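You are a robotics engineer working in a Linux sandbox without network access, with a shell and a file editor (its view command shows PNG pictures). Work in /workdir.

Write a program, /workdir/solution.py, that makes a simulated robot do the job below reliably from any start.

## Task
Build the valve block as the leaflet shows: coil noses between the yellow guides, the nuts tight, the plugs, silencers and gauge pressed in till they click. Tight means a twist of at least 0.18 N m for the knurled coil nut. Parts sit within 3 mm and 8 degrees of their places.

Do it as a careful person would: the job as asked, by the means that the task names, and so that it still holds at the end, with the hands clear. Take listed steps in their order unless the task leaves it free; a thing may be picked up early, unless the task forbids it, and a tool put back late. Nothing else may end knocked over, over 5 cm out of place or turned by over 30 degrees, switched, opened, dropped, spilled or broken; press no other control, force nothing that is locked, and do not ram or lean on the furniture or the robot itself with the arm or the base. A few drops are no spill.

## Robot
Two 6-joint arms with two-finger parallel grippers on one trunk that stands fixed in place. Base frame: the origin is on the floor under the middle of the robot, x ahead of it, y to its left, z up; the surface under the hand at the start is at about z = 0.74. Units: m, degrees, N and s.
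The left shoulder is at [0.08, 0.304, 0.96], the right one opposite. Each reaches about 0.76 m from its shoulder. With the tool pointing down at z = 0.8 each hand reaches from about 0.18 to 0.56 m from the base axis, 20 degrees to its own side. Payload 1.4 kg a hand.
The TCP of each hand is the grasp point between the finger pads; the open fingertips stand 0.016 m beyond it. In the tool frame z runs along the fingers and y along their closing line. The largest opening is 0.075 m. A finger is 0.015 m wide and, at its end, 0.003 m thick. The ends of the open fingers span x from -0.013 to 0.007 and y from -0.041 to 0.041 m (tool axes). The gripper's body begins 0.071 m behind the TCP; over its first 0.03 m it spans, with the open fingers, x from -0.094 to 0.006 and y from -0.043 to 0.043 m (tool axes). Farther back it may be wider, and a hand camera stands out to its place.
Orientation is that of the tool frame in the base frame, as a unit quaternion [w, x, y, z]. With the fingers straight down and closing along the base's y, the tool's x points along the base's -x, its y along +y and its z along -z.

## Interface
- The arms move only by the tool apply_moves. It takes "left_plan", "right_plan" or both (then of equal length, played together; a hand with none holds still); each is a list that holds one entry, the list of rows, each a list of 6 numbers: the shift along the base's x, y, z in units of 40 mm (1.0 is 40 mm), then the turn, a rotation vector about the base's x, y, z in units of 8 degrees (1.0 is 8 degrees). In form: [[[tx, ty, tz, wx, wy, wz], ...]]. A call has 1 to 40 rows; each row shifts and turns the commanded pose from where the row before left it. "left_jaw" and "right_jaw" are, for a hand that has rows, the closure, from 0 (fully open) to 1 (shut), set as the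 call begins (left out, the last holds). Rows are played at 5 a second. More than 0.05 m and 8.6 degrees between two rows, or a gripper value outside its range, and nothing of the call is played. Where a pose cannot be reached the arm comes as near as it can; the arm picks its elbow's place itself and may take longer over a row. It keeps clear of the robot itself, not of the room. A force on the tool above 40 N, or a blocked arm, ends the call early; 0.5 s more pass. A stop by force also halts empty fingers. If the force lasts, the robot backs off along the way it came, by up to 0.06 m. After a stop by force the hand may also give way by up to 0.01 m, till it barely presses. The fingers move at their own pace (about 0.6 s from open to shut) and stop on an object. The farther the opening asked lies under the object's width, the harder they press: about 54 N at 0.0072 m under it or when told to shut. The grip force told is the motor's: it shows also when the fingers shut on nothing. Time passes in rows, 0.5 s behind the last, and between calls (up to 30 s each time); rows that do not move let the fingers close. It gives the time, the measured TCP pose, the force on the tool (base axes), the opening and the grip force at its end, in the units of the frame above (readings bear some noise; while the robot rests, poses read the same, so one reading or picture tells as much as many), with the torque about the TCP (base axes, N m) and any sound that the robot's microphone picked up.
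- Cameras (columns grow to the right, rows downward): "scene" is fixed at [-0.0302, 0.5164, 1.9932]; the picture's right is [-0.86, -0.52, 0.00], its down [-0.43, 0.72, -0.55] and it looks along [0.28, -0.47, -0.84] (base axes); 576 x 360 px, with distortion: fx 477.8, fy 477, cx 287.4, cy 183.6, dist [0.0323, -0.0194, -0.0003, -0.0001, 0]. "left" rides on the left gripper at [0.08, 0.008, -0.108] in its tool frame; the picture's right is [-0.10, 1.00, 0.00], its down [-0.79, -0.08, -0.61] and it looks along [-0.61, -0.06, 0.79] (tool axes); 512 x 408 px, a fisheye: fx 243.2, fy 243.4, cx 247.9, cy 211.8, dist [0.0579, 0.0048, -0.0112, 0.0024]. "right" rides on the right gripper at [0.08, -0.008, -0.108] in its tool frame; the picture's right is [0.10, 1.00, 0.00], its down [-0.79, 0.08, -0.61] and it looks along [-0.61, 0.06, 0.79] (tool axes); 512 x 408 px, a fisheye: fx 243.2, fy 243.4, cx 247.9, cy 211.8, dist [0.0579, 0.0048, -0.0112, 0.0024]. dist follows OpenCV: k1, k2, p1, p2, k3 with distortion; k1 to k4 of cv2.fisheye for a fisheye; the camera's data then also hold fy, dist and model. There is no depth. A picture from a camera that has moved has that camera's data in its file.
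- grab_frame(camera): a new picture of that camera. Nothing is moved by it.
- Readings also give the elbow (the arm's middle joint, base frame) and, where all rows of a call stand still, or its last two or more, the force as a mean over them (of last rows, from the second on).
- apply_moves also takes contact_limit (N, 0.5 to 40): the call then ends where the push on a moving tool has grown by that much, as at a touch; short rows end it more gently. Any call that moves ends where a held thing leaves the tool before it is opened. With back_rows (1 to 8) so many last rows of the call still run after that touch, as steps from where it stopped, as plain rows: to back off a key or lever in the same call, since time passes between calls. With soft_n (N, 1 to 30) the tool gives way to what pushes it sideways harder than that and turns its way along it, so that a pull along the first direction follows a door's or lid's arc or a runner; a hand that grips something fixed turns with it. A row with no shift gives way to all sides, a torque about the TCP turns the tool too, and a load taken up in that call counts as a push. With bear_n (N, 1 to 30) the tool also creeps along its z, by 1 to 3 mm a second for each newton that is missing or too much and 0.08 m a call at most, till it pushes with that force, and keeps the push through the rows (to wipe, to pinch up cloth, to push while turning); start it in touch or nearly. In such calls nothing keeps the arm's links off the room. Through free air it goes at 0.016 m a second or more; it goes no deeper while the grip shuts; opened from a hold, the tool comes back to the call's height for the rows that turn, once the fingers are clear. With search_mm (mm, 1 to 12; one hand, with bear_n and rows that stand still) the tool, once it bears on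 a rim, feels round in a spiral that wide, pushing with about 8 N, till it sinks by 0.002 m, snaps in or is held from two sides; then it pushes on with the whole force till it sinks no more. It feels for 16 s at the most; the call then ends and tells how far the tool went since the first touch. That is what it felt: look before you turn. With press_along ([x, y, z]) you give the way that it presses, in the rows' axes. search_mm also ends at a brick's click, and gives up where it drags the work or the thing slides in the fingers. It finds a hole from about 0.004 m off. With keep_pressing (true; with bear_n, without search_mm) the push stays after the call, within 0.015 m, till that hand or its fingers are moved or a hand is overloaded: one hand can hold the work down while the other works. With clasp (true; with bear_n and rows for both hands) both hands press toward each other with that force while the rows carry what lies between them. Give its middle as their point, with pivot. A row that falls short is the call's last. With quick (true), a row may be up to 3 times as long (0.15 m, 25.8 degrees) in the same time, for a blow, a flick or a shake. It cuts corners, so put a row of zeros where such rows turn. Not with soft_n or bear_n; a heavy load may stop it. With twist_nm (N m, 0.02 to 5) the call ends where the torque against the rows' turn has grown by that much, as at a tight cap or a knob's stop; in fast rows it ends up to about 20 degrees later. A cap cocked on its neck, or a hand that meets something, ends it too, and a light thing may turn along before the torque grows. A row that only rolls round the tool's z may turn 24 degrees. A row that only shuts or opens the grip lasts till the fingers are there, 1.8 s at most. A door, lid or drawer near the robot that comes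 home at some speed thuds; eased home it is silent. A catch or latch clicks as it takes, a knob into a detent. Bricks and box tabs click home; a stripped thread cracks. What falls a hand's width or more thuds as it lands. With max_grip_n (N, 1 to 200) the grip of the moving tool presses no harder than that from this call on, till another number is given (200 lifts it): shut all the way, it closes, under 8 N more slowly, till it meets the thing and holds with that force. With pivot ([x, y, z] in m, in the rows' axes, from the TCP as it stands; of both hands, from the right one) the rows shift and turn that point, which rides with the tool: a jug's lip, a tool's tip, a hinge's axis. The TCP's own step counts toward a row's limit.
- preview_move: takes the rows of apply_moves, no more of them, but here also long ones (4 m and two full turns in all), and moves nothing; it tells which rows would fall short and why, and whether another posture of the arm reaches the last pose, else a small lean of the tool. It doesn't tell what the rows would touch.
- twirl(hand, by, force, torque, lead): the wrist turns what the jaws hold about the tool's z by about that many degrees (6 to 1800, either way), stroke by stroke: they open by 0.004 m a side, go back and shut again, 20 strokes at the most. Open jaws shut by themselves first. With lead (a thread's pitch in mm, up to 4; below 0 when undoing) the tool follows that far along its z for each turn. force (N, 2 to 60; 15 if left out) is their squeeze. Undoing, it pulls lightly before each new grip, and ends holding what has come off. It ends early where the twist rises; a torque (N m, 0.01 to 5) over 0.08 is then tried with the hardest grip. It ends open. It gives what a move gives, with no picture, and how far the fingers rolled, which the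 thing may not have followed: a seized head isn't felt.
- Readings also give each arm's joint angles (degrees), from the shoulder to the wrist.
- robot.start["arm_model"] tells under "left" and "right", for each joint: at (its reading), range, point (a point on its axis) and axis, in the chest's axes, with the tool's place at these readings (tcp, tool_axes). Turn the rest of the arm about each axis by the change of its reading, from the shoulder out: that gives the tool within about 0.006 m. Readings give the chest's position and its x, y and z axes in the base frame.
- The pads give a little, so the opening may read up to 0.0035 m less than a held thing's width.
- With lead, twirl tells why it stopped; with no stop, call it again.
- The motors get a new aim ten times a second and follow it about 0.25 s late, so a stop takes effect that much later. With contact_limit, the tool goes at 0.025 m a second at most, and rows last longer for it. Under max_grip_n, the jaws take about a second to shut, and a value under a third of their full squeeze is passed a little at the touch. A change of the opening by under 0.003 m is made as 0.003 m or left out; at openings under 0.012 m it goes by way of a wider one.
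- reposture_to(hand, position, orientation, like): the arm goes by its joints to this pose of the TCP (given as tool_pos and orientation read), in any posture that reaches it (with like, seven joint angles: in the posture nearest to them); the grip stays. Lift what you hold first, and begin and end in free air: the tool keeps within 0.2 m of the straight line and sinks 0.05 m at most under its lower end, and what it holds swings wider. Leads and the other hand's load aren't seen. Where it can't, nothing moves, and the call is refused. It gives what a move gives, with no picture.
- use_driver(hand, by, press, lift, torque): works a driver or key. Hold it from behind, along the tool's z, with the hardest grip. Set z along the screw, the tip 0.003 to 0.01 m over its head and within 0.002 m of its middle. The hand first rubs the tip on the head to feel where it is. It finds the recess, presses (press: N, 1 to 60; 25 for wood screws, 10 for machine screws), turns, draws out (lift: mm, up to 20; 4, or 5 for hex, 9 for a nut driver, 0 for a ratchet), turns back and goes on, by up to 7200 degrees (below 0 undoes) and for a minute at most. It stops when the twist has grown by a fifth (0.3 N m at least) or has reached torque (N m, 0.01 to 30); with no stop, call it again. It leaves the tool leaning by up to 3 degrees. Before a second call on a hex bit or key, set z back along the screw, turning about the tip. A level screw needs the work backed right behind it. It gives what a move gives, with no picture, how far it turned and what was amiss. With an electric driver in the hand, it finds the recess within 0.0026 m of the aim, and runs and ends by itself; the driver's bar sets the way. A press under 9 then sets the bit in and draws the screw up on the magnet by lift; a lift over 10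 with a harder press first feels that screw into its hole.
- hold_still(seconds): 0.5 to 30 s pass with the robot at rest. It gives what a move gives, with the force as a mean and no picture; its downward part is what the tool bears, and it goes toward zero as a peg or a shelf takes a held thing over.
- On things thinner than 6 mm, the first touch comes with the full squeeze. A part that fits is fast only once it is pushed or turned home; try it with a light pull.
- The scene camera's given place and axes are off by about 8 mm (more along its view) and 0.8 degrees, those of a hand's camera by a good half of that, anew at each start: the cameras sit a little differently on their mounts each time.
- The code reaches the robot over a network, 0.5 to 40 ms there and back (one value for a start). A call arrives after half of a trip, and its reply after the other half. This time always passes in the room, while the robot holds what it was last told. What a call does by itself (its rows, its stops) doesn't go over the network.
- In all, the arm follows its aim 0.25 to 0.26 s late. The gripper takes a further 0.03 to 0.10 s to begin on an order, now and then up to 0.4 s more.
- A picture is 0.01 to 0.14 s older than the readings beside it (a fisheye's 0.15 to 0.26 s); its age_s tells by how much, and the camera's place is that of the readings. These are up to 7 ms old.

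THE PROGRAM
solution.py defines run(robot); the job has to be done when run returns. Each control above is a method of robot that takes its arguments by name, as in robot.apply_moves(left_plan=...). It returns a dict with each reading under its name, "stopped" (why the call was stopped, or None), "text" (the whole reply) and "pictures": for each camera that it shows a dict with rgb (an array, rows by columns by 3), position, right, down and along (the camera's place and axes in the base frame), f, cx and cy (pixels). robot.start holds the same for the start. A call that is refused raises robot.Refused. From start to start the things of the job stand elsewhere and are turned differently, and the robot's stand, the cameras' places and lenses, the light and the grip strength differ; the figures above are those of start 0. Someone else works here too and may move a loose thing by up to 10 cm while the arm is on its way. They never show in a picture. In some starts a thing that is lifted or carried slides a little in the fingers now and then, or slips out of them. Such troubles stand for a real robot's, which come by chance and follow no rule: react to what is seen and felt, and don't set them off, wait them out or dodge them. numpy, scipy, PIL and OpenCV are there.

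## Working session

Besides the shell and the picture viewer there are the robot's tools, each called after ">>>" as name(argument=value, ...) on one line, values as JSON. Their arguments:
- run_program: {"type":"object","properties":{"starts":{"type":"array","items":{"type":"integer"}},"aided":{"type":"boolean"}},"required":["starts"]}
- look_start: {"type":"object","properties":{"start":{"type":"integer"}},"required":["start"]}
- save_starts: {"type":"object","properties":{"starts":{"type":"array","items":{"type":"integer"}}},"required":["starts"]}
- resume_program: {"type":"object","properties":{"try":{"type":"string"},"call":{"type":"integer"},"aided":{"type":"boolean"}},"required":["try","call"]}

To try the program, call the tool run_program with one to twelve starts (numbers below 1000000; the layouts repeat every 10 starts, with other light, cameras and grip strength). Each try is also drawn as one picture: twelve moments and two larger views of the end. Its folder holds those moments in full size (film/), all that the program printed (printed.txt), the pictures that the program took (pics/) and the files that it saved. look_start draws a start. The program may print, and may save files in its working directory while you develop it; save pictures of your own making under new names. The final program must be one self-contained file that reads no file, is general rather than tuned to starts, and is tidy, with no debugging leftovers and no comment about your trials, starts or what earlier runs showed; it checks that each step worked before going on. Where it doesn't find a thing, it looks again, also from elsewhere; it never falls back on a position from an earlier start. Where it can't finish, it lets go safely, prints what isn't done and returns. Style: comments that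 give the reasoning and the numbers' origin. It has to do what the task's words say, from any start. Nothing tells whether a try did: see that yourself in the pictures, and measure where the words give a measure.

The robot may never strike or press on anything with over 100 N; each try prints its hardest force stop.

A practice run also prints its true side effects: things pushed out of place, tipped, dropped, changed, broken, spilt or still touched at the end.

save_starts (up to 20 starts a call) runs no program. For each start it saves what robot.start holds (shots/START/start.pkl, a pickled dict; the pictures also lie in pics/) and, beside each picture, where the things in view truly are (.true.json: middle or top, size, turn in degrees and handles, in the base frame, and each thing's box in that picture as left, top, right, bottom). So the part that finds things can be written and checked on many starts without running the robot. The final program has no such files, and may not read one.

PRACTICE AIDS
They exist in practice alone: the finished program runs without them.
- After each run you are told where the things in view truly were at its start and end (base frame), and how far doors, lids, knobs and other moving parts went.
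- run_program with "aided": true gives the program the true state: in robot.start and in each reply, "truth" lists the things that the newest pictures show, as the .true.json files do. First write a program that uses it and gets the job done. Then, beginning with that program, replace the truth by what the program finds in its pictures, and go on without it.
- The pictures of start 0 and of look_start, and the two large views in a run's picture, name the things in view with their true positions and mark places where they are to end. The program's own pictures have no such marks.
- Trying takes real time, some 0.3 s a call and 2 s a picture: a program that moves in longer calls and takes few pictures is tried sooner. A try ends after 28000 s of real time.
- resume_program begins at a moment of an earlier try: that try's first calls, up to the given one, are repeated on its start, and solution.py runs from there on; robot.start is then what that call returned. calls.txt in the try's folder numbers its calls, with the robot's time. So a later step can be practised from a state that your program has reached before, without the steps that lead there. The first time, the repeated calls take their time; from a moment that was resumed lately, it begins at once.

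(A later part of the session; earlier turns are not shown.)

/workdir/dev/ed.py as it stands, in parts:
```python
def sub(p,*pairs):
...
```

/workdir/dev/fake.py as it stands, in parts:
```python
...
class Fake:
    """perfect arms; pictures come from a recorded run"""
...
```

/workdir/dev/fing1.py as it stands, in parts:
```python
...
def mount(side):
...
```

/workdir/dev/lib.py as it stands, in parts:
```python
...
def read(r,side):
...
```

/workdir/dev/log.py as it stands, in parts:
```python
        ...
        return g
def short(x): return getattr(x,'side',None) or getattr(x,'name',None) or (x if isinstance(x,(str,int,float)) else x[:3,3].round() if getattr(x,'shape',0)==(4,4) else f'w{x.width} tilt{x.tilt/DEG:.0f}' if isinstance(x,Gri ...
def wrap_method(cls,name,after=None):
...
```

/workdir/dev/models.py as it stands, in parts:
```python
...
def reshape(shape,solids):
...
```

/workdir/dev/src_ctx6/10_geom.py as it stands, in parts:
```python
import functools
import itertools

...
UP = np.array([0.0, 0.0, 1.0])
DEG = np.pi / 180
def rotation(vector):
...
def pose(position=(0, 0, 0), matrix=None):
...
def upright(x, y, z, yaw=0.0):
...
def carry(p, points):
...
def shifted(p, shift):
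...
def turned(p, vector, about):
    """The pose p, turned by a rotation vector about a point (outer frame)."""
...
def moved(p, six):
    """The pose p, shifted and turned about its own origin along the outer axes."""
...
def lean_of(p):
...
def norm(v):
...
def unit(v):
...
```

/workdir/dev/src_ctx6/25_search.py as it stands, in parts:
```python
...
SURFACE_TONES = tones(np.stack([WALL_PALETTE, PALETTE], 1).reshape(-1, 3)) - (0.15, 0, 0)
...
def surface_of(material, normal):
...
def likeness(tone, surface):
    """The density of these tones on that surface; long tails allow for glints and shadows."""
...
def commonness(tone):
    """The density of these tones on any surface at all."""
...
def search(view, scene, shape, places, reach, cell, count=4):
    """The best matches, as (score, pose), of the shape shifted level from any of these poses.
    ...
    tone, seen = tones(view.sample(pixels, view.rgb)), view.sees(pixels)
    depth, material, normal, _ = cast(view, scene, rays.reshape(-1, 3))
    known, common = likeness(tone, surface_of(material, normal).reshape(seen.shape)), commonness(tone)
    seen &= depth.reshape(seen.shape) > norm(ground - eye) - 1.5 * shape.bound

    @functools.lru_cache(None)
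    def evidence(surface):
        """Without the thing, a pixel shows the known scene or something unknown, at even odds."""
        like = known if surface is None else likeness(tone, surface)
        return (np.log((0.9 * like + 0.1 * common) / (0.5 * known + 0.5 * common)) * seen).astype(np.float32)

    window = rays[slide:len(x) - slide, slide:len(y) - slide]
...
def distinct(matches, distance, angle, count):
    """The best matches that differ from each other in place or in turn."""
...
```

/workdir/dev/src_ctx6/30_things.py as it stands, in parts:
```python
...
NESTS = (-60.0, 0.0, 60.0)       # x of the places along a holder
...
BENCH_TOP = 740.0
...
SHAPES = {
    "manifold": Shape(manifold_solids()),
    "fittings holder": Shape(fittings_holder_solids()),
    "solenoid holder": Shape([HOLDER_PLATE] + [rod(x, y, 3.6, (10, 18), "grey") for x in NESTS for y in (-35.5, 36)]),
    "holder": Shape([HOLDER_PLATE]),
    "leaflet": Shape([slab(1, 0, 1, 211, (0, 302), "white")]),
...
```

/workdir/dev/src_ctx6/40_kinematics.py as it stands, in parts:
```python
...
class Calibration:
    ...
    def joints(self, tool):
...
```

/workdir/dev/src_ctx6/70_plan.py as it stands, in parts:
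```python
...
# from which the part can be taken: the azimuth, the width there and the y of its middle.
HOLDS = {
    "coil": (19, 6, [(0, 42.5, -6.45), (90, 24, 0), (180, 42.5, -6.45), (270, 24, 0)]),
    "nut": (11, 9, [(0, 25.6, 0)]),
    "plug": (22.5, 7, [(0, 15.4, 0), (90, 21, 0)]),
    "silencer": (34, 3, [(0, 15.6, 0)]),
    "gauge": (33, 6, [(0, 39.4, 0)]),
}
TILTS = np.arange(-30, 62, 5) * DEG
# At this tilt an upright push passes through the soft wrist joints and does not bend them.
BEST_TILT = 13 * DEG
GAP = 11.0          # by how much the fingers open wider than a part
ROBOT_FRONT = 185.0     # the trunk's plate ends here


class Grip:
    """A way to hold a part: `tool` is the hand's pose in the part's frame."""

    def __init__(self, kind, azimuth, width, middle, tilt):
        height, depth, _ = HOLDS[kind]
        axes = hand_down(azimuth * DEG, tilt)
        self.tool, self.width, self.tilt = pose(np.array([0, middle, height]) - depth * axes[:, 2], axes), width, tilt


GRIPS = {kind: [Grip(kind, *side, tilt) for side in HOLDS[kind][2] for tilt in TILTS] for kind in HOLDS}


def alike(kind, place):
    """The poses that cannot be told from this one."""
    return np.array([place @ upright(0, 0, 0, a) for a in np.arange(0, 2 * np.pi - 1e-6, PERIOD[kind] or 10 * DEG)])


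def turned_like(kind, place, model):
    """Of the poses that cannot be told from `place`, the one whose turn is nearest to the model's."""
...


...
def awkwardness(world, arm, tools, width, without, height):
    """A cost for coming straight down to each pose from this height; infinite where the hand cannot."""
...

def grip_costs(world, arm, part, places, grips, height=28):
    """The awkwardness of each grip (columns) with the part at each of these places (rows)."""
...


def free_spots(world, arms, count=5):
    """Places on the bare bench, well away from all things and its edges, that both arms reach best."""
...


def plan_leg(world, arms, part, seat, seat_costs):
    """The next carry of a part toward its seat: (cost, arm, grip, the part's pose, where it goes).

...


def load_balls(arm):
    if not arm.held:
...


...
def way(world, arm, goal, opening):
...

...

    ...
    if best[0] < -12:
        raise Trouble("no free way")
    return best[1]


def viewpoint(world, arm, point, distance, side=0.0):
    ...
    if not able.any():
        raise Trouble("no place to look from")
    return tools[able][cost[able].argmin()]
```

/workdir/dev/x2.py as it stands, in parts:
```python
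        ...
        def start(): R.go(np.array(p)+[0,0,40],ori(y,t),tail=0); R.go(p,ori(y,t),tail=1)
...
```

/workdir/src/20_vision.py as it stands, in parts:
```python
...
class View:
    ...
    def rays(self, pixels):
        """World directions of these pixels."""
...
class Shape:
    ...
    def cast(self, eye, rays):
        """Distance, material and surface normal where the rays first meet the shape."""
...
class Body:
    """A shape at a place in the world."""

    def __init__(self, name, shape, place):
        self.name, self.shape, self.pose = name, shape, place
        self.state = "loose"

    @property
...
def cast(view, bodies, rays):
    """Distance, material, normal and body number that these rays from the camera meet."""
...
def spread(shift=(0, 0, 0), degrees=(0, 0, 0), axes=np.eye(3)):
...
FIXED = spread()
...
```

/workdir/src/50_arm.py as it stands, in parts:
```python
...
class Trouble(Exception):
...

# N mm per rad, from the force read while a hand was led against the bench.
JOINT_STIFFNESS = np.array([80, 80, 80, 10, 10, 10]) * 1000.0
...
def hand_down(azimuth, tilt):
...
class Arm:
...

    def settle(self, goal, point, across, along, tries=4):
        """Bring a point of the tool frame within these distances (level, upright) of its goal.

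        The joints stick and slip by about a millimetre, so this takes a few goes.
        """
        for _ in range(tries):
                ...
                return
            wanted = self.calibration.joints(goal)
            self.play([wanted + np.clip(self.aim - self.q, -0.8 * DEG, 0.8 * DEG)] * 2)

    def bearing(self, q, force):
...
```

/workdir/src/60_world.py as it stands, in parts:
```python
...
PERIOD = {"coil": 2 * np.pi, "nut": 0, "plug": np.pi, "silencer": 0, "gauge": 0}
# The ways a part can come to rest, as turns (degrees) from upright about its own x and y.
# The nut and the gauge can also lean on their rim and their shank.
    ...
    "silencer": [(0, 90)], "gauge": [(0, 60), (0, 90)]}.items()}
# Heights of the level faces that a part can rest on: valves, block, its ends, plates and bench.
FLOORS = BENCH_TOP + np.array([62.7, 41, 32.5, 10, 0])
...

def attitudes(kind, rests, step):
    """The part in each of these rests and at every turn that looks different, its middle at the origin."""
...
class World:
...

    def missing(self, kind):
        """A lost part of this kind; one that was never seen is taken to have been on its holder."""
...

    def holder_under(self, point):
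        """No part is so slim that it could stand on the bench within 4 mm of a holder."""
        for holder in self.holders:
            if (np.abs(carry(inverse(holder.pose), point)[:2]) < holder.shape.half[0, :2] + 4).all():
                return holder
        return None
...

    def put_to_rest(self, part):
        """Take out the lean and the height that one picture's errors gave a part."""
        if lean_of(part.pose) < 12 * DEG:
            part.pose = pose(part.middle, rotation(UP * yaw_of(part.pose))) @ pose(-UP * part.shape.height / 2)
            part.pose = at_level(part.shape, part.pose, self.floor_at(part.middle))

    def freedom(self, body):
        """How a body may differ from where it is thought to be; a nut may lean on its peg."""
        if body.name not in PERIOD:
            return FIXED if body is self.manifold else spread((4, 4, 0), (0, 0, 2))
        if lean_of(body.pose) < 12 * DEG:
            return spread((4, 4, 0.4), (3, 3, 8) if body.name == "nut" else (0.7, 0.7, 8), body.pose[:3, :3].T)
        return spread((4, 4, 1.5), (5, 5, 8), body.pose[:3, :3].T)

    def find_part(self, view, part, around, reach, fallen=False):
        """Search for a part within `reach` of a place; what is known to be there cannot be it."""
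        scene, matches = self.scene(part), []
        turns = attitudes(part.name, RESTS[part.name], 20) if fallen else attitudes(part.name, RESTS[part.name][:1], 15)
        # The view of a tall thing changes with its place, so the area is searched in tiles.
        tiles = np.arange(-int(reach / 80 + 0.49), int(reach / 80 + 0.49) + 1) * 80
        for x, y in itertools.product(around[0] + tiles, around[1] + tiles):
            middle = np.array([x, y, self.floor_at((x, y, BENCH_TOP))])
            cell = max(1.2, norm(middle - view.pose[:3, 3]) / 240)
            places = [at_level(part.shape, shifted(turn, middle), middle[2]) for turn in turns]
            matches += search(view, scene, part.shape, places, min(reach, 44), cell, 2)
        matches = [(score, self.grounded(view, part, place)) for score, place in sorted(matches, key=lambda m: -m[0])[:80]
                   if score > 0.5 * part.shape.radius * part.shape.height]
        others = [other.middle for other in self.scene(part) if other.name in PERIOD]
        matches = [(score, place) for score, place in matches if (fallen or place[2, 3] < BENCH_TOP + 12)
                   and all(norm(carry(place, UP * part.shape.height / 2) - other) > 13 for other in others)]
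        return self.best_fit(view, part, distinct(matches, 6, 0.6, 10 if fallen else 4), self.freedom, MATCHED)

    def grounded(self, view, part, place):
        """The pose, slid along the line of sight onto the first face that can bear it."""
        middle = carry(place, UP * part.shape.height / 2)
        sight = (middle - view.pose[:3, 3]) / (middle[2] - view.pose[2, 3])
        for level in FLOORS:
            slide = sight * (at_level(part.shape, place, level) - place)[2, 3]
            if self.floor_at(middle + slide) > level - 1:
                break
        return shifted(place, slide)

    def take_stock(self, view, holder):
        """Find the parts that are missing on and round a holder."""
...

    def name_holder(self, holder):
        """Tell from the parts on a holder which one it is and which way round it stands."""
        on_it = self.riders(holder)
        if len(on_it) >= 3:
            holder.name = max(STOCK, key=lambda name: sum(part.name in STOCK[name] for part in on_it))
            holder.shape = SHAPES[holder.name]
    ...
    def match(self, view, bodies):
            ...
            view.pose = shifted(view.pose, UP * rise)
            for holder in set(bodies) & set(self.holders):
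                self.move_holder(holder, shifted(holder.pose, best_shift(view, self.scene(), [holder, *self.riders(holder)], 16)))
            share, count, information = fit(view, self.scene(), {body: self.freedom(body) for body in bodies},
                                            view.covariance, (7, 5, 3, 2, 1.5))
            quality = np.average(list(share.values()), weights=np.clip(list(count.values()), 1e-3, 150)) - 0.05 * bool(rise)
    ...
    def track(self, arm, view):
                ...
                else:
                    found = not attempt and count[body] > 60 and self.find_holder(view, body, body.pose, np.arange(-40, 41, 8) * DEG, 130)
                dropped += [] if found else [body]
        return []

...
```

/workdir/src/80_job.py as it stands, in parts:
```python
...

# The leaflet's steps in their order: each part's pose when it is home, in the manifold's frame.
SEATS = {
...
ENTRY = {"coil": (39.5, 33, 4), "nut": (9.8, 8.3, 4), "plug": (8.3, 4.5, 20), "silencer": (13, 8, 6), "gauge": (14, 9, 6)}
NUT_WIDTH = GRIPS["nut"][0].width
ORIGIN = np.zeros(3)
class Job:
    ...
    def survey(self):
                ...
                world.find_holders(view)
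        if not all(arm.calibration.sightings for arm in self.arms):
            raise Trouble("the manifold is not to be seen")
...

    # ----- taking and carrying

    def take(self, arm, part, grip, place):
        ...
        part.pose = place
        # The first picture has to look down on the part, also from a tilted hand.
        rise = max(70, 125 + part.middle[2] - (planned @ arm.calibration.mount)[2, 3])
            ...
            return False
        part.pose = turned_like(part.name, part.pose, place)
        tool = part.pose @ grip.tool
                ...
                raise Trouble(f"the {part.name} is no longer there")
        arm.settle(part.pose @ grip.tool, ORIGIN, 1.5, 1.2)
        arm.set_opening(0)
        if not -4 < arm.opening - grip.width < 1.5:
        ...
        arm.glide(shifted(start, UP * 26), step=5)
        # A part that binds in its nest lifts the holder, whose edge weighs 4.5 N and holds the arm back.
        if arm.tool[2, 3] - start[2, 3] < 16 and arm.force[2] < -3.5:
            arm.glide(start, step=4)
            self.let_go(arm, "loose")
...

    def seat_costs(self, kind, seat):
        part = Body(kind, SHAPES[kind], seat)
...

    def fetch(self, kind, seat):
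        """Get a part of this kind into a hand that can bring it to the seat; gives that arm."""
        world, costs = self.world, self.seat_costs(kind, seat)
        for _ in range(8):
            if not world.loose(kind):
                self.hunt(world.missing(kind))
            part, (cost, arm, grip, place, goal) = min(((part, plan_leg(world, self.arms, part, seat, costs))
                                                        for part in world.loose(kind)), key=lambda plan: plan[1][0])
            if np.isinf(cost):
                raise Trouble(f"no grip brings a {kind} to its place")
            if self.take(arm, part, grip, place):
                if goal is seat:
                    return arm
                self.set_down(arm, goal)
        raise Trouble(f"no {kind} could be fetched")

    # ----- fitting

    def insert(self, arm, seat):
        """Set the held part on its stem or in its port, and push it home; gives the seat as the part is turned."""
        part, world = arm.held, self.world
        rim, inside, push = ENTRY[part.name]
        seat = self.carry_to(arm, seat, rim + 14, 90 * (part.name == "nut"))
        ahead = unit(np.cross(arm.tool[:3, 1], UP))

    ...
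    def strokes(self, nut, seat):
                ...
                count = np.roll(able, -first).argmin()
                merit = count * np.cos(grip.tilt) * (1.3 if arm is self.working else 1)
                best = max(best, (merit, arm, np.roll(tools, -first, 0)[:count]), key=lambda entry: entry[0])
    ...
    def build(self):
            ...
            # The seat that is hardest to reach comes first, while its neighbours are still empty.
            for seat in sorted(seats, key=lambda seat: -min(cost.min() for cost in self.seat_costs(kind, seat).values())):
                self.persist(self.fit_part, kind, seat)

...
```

```bash
cd /workdir; python3 - <<'E'
import sys; sys.path.insert(0,'dev')
from ed import sub
def cut(path,a,b,new):
    s=open(path).read(); i=s.index(a); j=s.index(b,i); open(path,'w').write(s[:i]+new+s[j:])
sub('src/50_arm.py',
'''    def settle(self, goal, point, across, along, tries=4):''','''    def settle(self, goal, point, across, along, tries=5):''',
'''        The joints stick and slip by about a millimetre, so this takes a few goes.
''','''        The joints stick and slip by about a millimetre, so this takes a few goes; to
        correct the whole miss at each would make the hand swing up and down.
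''',
'''            wanted = self.calibration.joints(goal)
            self.play([wanted + np.clip(self.aim - self.q, -0.8 * DEG, 0.8 * DEG)] * 2)
''','''            strain = np.clip(self.aim - self.q, -0.8 * DEG, 0.8 * DEG)
            self.play([self.q + strain + 0.7 * (self.calibration.joints(goal) - self.q)] * 4)
''')
sub('src/25_search.py',
'''    depth, material, normal, _ = cast(view, scene, rays.reshape(-1, 3))
    known, common = likeness(tone, surface_of(material, normal).reshape(seen.shape)), commonness(tone)
    seen &= depth.reshape(seen.shape) > norm(ground - eye) - 1.5 * shape.bound
''','''    depth, material, normal, _ = cast(view, scene, rays.reshape(-1, 3))
    background = surface_of(material, normal).reshape(seen.shape)
    seen &= depth.reshape(seen.shape) > norm(ground - eye) - 1.5 * shape.bound
    if not seen.any():
        return []
    if shape.bound < 50:
        # A small thing may lie wholly in the hand's shadow, which darkens its surroundings as much.
        tone[..., 0] -= np.clip(np.median((tone - SURFACE_TONES[background])[seen, 0]) + 0.1, -0.6, 0)
    known, common = likeness(tone, background), commonness(tone)
''')
# ---- planner
cut('src/70_plan.py','HOLDS = {','def alike(','''HOLDS = {
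    "coil": (19, 6, [(0, 42.5, -6.45), (90, 24, 0), (180, 42.5, -6.45), (270, 24, 0)]),
    "nut": (11, 9, [(0, 25.6, 0)]),
    "plug": (24, 8, [(0, 15.4, 0), (90, 21, 0)]),
    "silencer": (34, 3, [(0, 15.6, 0)]),
    "gauge": (33, 6, [(0, 39.4, 0)]),
}
# A fallen part is taken at this height on it, from any side, and with the very fingertips if need be.
WAISTS = {"coil": 15, "nut": 10, "plug": 19, "silencer": 32, "gauge": 32.5}
# At this tilt an upright push passes through the soft wrist joints and does not bend them.
BEST_TILT = 13
GAP = 11.0          # by how much the fingers open wider than a part
ROBOT_FRONT = 185.0     # the trunk's plate ends here


class Grip:
    """A way to hold a part: `tool` is the hand's pose in the part's frame."""

    def __init__(self, side, tilt, height, depth):
        (azimuth, self.width, middle), self.tilt = side, tilt
        axes = hand_down(azimuth * DEG, tilt * DEG)
        self.tool = pose(np.array([0, middle, height]) - depth * axes[:, 2], axes)


GRIPS = {kind: [Grip(side, tilt, height, depth) for side in sides for tilt in range(-30, 61, 5)]
         for kind, (height, depth, sides) in HOLDS.items()}
FALLEN_GRIPS = {kind: [Grip(side, tilt, height, depth) for side in HOLDS[kind][2] for tilt in range(-180, 180, 5)
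                       for depth in (10, 14.5)] for kind, height in WAISTS.items()}


''')
cut('src/70_plan.py','def grip_costs(','def free_spots(','''def grip_costs(world, arm, part, place, grips, height=28):
    """The awkwardness of each grip (columns) for each way round (rows) that the part may be at a place."""
    tools = alike(part.name, place)[:, None] @ np.array([grip.tool for grip in grips])
    widths, slant = np.array([grip.width for grip in grips]), np.abs(tools[..., 2, 1])
    costs = np.full(slant.shape, np.inf)
    for width in set(widths):
        # Only a hand that comes from above, its closing line near level, is worth working out.
        worth = (widths == width) & (tools[..., 2, 2] < -0.45) & (slant < 0.45)
        if worth.any():
            costs[worth] = awkwardness(world, arm, tools[worth], width, [part], height) + 6 * slant[worth]
    return costs


def seat_costs(world, arms, part, seat, grips):
    """For each arm (rows) and grip (columns), the awkwardness of pressing the part into its seat."""
    pressing = np.array([((grip.tilt - BEST_TILT) / 22) ** 2 for grip in grips])
    return pressing + [grip_costs(world, arm, part, seat, grips, ENTRY[part.name][0] + 10).min(0) for arm in arms]


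''')
cut('src/70_plan.py','def plan_leg(','def load_balls(','''def plan_leg(world, arms, parts, seat):
    """The next carry that brings one of these like parts toward the seat, or None.

    Gives the arm, the part, its pose as it is to be gripped, the grip, and where it goes.  A
    grip turns a part by up to 90 degrees, so one that is upside down needs two stops on the bench.
    """
    fallen = [part for part in parts if not stands(part.pose)]
    parts, kind = fallen or parts, parts[0].name
    grips = GRIPS[kind] + FALLEN_GRIPS[kind] * bool(fallen)
    taking = np.array([[grip_costs(world, arm, part, part.pose, grips) for arm in arms] for part in parts])
    putting = onward = seat_costs(world, arms, parts[0], seat, grips)
    stops = []
    if (taking + putting[:, None]).min() > 6:
        turns = attitudes(kind, RESTS[kind][:1], 15) + attitudes(kind, RESTS[kind][1:-1] * bool(fallen), 30)
        stops = [at_level(SHAPES[kind], spot @ turn, BENCH_TOP) for spot in free_spots(world, arms) for turn in turns]
    if stops:
        there = np.array([[grip_costs(world, arm, parts[0], stop, grips).min(0) for arm in arms] for stop in stops])
        # Each stop takes time and is one more chance for a slip; on a thin stem a part may topple.
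        extra = np.array([5 if stands(stop) and kind in ("silencer", "gauge") else 2.5 for stop in stops])
        for _ in range(3):
            via = there + ((there + onward).min((1, 2)) + extra)[:, None, None]
            onward = np.minimum(putting, via.min(0))
    total = taking + onward[:, None]
    if np.isinf(total.min()):
        return None
    p, a, way_round, g = np.unravel_index(total.argmin(), total.shape)
    goal = seat if onward[a, g] == putting[a, g] else stops[via[:, a, g].argmin()]
    return arms[a], parts[p], alike(kind, parts[p].pose)[way_round], grips[g], goal


''')
sub('src/70_plan.py','def free_spots(world, arms, count=5):','def free_spots(world, arms, count=4):')
# ---- world
cut('src/60_world.py','# The ways a part can come','# Heights of the level','''# The ways a part can come to rest, from upright to upside down, as turns (degrees) about its own x and y.
RESTS = {kind: [pose(matrix=rotation(np.r_[turn, 0] * DEG)) for turn in [(0, 0), (0, 90), *turns, (0, 180)]]
         for kind, turns in {"coil": [(0, -90), (-90, 0), (90, 0)], "nut": [], "plug": [(90, 0)], "silencer": [], "gauge": []}.items()}
# The nut and the gauge can also lean on their rim and their shank.
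LEANS = {"nut": [pose(matrix=rotation((0, 42 * DEG, 0)))], "gauge": [pose(matrix=rotation((0, 58 * DEG, 0)))]}
''')
s=open('src/70_plan.py').read(); i=s.index('def alike('); j=s.index('def turned_like('); al=s[i:j]; open('src/70_plan.py','w').write(s[:i]+s[j:])
sub('src/60_world.py','def attitudes(',al+'''def stands(place):
    return lean_of(place) < 14 * DEG


def attitudes(''')
cut('src/60_world.py','    def missing(','    def holder_under(','')
cut('src/60_world.py','    def put_to_rest(','    def grounded(','''    def put_to_rest(self, part):
        """Take out the lean and the height that one picture's errors gave a part."""
        ups = np.vstack([alike(part.name, rest)[:, 2, :3] for rest in RESTS[part.name] + LEANS.get(part.name, [])])
        up = part.pose[:3, :3] @ ups[(ups @ part.pose[2, :3]).argmax()]
        if up[2] > np.cos(14 * DEG):
            part.pose = turned(part.pose, unit(np.cross(up, UP)) * np.arccos(min(up[2], 1)), part.middle)
            part.pose = at_level(part.shape, part.pose, self.floor_at(part.middle))

    def freedom(self, body):
        """How a body may differ from where it is thought to be; a nut or a fallen part may lean on a peg."""
        if body.name not in PERIOD:
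            return FIXED if body is self.manifold else spread((4, 4, 0), (0, 0, 2))
        if stands(body.pose):
            return spread((4, 4, 0.4), (3, 3, 8) if body.name == "nut" else (0.7, 0.7, 8), body.pose[:3, :3].T)
        return spread((4, 4, 1.5), (4, 4, 8), body.pose[:3, :3].T)

    def guesses(self, view, part, around, reach, fallen):
        """Poses within `reach` of a place at which the colours suggest the part, with their scores."""
        scene, kind, matches = self.scene(part), part.name, []
        turns = attitudes(kind, RESTS[kind] + LEANS.get(kind, []), 20) if fallen else attitudes(kind, RESTS[kind][:1], 15)
        # The view of a tall thing changes with its place, so the area is searched in tiles.
        tiles = np.arange(-int(reach / 80 + 0.49), int(reach / 80 + 0.49) + 1) * 80
        for x, y in itertools.product(around[0] + tiles, around[1] + tiles):
            middle = np.array([x, y, self.floor_at((x, y, BENCH_TOP))])
            cell = max(1.2, norm(middle - view.pose[:3, 3]) / 240)
            places = [at_level(part.shape, shifted(turn, middle), middle[2]) for turn in turns]
            matches += search(view, scene, part.shape, places, min(reach, 44), cell, 2)
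        matches = [(score, self.grounded(view, part, place)) for score, place in sorted(matches, key=lambda m: -m[0])[:200]
                   if score > 0.5 * part.shape.radius * part.shape.height]
        return [(score, place) for score, place in matches if (fallen or place[2, 3] < BENCH_TOP + 12) and self.vacant(part, place)]

    def vacant(self, part, place):
        """Whether no other part is known to be there; no two middles come nearer than 15 mm."""
        middle = carry(place, UP * part.shape.height / 2)
        return all(norm(middle - other.middle) > 13 for other in self.scene(part) if other.name in PERIOD)

    def find_part(self, view, part, around, reach, fallen=False):
        """Search for a part within `reach` of a place; where the colours fail, it may still be in a nest."""
        matches = distinct(self.guesses(view, part, around, reach, fallen), 6, 0.6, 10 if fallen else 4)
        nests = [holder.pose @ upright(x, ROWS[part.name], 10) for holder in self.holders for x in NESTS
                 if part.name in STOCK.get(holder.name, ())]
        matches += [(1, nest) for nest in nests if norm(nest[:3, 3] - around) < reach and self.vacant(part, nest)]
        return self.best_fit(view, part, matches, self.freedom, MATCHED)

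    def make_out(self, views, part):
        """Settle which way a part lies, from pictures taken from several sides; False if no way fits them."""
        middle, scene, best = part.middle, self.scene(part) + [part], (MATCHED, None)
        for guide in views:
            for _, part.pose in distinct(self.guesses(guide, part, middle, 20, True), 4, 0.5, 8):
                shares = []
                for view in (guide, *views):
                    self.put_to_rest(part)
                    shares.append(fit(view, scene, {part: self.freedom(part)}, reaches=(4, 3, 2, 1.5))[0][part])
                best = max(best, (np.mean(shares[1:]), part.pose), key=lambda entry: entry[0])
        part.pose = pose(middle) if best[1] is None else best[1]
        return best[1] is not None

''')
sub('src/60_world.py',
'''                    found = not attempt and count[body] > 60 and self.find_holder(view, body, body.pose, np.arange(-40, 41, 8) * DEG, 130)
                dropped += [] if found else [body]
''','''                    found = not attempt and count[body] > 60 and self.find_holder(view, body, body.pose, np.arange(-88, 89, 8) * DEG, 130)
                    body.state = "doubtful" if count[body] > 60 else body.state
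                dropped += [] if found else [body]
''',
'''                for holder in self.holders:
                    self.move_holder(holder, poses[holder])
''','''                for holder in set(bodies) & set(self.holders):
                    self.move_holder(holder, poses[holder])
                    holder.state = "loose" if count[holder] > 60 else holder.state
''',
'''    def name_holder(self, holder):
        """Tell from the parts on a holder which one it is and which way round it stands."""
        on_it = self.riders(holder)
        if len(on_it) >= 3:
''','''    def name_holder(self, holder):
        """Tell from the parts on a holder which one it is and which way round it stands."""
        on_it = self.riders(holder)
        if holder.name not in STOCK and len(on_it) >= 3:
''')
cut('src/60_world.py','    def take_stock(','    def name_holder(','''    def unseen(self, holder):
        """The kinds of the parts that belong on a holder and have not been seen yet, one entry to a part."""
        stocks = [STOCK[holder.name]] if holder.name in STOCK else STOCK.values()
        return [kind for stock in stocks for kind, count in stock.items()
                for _ in range(count - sum(part.name == kind for part in self.parts))]

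    def find_stock(self, view, holder):
        absent = set()
        for kind in self.unseen(holder):
            part = Body(kind, SHAPES[kind], holder.pose)
            if kind not in absent and self.find_part(view, part, holder.position, 110):
                self.parts.append(part)
            else:
                absent.add(kind)

''')
# ---- job
s=open('src/80_job.py').read(); i=s.index('# The leaflet\'s steps'); j=s.index('NUT_WIDTH =')
blk=s[i:j]; open('src/80_job.py','w').write(s[:i]+s[j:])
open('src/30_things.py','a').write('\n'+blk)
cut('src/80_job.py','        if not all(arm.calibration.sightings','    # ----- taking','''        if not all(arm.calibration.sightings for arm in self.arms) or len(world.holders) < len(STOCK):
            raise Trouble("the manifold and its two holders are not all to be seen")

    def inspect(self, holder):
        """Look at a holder from up to three sides, till it and its parts are known."""
        world = self.world
        for side in (0, 45, -45):
            view, _ = self.look_at(holder.position + UP * 20, 230, side)
            if holder.name not in STOCK:
                world.find_holder(view, holder, holder.pose, np.arange(0, 180, 7.5) * DEG, 60)
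                world.find_stock(view, holder)
                world.name_holder(holder)
                # With its parts and nests known, the holder tells the camera's height far better.
                world.track(self.working, view)
            world.find_stock(view, holder)
            if holder.state != "doubtful" and holder.name in STOCK and not world.unseen(holder):
                return
        if holder.name not in STOCK:
            raise Trouble("a holder shows no parts")
        for kind in world.unseen(holder):
            world.parts.append(Body(kind, SHAPES[kind], holder.pose, "lost"))

    def take_stock(self):
        for holder in self.world.holders:
            self.inspect(holder)

    def hunt(self, part):
        """Look for a lost part round where it was, from three sides, and then all over the bench."""
        world, last = self.world, part.position * (1, 1, 0) + BENCH_TOP * UP
        right, left = world.bench_sides()
        spots = [np.array([x, y, BENCH_TOP]) for x in (300, 470, 640) for y in np.arange(max(right, -700) + 100, min(left, 700), 180)]
        looks = [(last, side) for side in (0, 60, -60)] + [(spot, 0) for spot in sorted(spots, key=lambda spot: norm(spot - last))]
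        for point, side in looks:
            with contextlib.suppress(Unreachable):
                view, _ = self.look_at(point + UP * 20, 240, side)
                if world.find_part(view, part, point, 110, fallen=True):
                    views = [self.look_at(part.middle, 190, side)[0] for side in (50, -50, 0)]
                    if world.make_out(views, part):
                        part.state = "loose"
                        return
        raise Trouble(f"a {part.name} is nowhere to be seen")

''')
cut('src/80_job.py','        # The first picture has to','        part.pose = turned_like','''        # The first picture has to look down on the part, and from a tilted hand it has to reach it.
        sight, ahead = part.middle - carry(planned, arm.calibration.mount[:3, 3]), planned[:3, 2] * (1, 1, 0)
        rise = max(70, 110 + sight[2])
        back = max(0, 110 * np.tan(min(np.arcsin(norm(ahead)) + 8 * DEG, 58 * DEG)) - norm(sight[:2])) * (sight @ ahead > 60)
        self.go(arm, shifted(planned, UP * rise - back * unit(ahead)), grip.width + GAP)
        view, seen = world.look(arm)
        if any(holder.state == "doubtful" and part in world.riders(holder) for holder in world.holders):
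            return False
        if part not in seen:
            part.state = "lost"
            return False
''')
sub('src/80_job.py',
'''        if arm.tool[2, 3] - start[2, 3] < 16 and arm.force[2] < -3.5:
''','''        if arm.tool[2, 3] - start[2, 3] < 11 or arm.force[2] < -3.8:
''',
'''        # A part that binds in its nest lifts the holder, whose edge weighs 4.5 N and holds the arm back.
''','''        # Fingers that pinch the nest too lift the holder, whose edge weighs 4.5 N and holds the arm back.
''',
'''        arm.settle(part.pose @ grip.tool, ORIGIN, 1.5, 1.2)
''','''        arm.settle(part.pose @ grip.tool, ORIGIN, 1.5, 1.4)
''',
'merit = count * np.cos(grip.tilt)','merit = count * np.cos(grip.tilt * DEG)',
'''            for seat in sorted(seats, key=lambda seat: -min(cost.min() for cost in self.seat_costs(kind, seat).values())):
''','''            model = Body(kind, SHAPES[kind], np.eye(4))
            for seat in sorted(seats, key=lambda seat: -seat_costs(self.world, self.arms, model, seat, GRIPS[kind]).min()):
''')
cut('src/80_job.py','    def seat_costs(','    # ----- fitting','''    def fetch(self, kind, seat):
        """Get a part of this kind into a hand that can bring it to the seat; gives that arm."""
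        world = self.world
        for _ in range(10):
            for holder in world.holders:
                if holder.state == "doubtful" and kind in STOCK[holder.name]:
                    self.inspect(holder)
            for part in world.parts:
                if (part.name, part.state) == (kind, "lost"):
                    self.hunt(part)
            plan = plan_leg(world, self.arms, world.loose(kind), seat)
            if plan is None:
                # The parts may not lie as they are thought to, so they are looked for anew.
                for part in world.loose(kind):
                    part.state = "lost"
                raise Trouble(f"no grip brings a {kind} to its place")
            arm, part, place, grip, goal = plan
            if self.take(arm, part, grip, place):
                if goal is seat:
                    return arm
                self.set_down(arm, goal)
        raise Trouble(f"no {kind} could be fetched")

''')
sub('src/20_vision.py','''    def __init__(self, name, shape, place):
        self.name, self.shape, self.pose = name, shape, place
        self.state = "loose"
''','''    def __init__(self, name, shape, place, state="loose"):
        self.name, self.shape, self.pose, self.state = name, shape, place, state
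''')
sub('src/10_geom.py','import functools\n','import contextlib\nimport functools\n')
sub('src/50_arm.py','''# N mm per rad, from''','''class Unreachable(Trouble):
    """No pose or way was found, and nothing has moved."""


# N mm per rad, from''')
sub('src/70_plan.py','raise Trouble("no free way")','raise Unreachable("no free way")','raise Trouble("no place to look from")','raise Unreachable("no place to look from")')
E
sed -i "s/tilt{x.tilt\/DEG:.0f}/tilt{x.tilt:.0f}/" dev/log.py
cd dev; python3 - <<'E'
from fake import *
import lib
_f=lib.fit
def f(view,scene,free,*a,**k):
    r=_f(view,scene,free,*a,**k)
    if list(free)[0].name=='manifold': print([(round(r[0][b],2),r[1][b]) for b in free],end=' ')
    return r
lib.fit=f
j=Job(Fake('013_start18'))
try: j.survey()
except Out: print('OUT',[len(a.calibration.sightings) for a in j.arms],len(j.world.holders))
E
ls ../runs/013_start18/pics | head -20 | tr '\n' ' '
```

```text
[(np.float64(0.53), 1585)] [(np.float64(0.19), 1437)] [(np.float64(0.16), 1343)] [(np.float64(0.2), 1523)] [(np.float64(0.22), 1421)] [(np.float64(0.16), 1351)] [(np.float64(0.52), 569)] [(np.float64(0.36), 482)] [(np.float64(0.31), 466)] [(np.float64(0.23), 401)] [(np.float64(0.23), 466)] [(np.float64(0.14), 546)] [(np.float64(0.74), 968)] [(np.float64(0.73), 1430)] [(np.float64(0.4), 1070)] [(np.float64(0.34), 811)] [(np.float64(0.41), 1084)] [(np.float64(0.42), 454)] OUT [0, 2] 2
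000_left.json 000_left.png 000_right.json 000_right.png 000_scene.json 000_scene.png 005_left.json 005_left.png 007_right.json 007_right.png 010_left.json 010_left.png 014_right.json 014_right.png 019_left.json 019_left.png 023_right.json 023_right.png 026_right.json 026_right.png 
```

```bash
cd /workdir; ls; ls src dev; wc -l src/*.py
```

```text
dev
log.txt
pics
runs
shots
solution.py
src
start0
dev:
MP.pkl
P10.pkl
PP.pkl
a1.py
ba0.py
base0.py
base1.py
build.py
dim_coil.pkl
dim_gauge.pkl
dim_nut.pkl
dim_plug.pkl
dim_silencer.pkl
dims.py
e1.pkl
ed.py
fake.py
fing0.py
fing1.py
fing2.py
fits.pkl
hand.pkl
ids.txt
kin0.py
lay.py
lg.sh
lib.py
log.py
m.png
models.py
mont.py
mounts.pkl
picks.pkl
picks.py
src_ctx5
src_ctx6
sv.py
sw.py
t1.py
t10.py
t11.py
t12.py
t13.py
t14.py
t15.py
t16.py
t17.py
t18.py
t19.py
t2.py
t20.py
t21.py
t22.py
t23.py
t24.py
t25.py
t26.py
t27.py
t28.py
t29.py
t3.py
t30.py
t31.py
t32.py
t33.py
t34.py
t35.py
t36.py
t37.py
t38.py
t39.py
t4.py
t40.py
t41.py
t5.py
t6.py
t7.py
t8.py
t9.py
tr.sh
x1.py
x2.py
x3.py
x4.py
x5.py
x6.py
x7.py
x8.py
x9.py
xa.py
xb.py
z.png
z.py
z2.png

src:
10_geom.py
20_vision.py
25_search.py
30_things.py
40_kinematics.py
45_hand.py
50_arm.py
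60_world.py
70_plan.py
80_job.py
   100 src/10_geom.py
   369 src/20_vision.py
    92 src/25_search.py
    81 src/30_things.py
   133 src/40_kinematics.py
    75 src/45_hand.py
   177 src/50_arm.py
   364 src/60_world.py
   210 src/70_plan.py
   403 src/80_job.py
  2004 total
```

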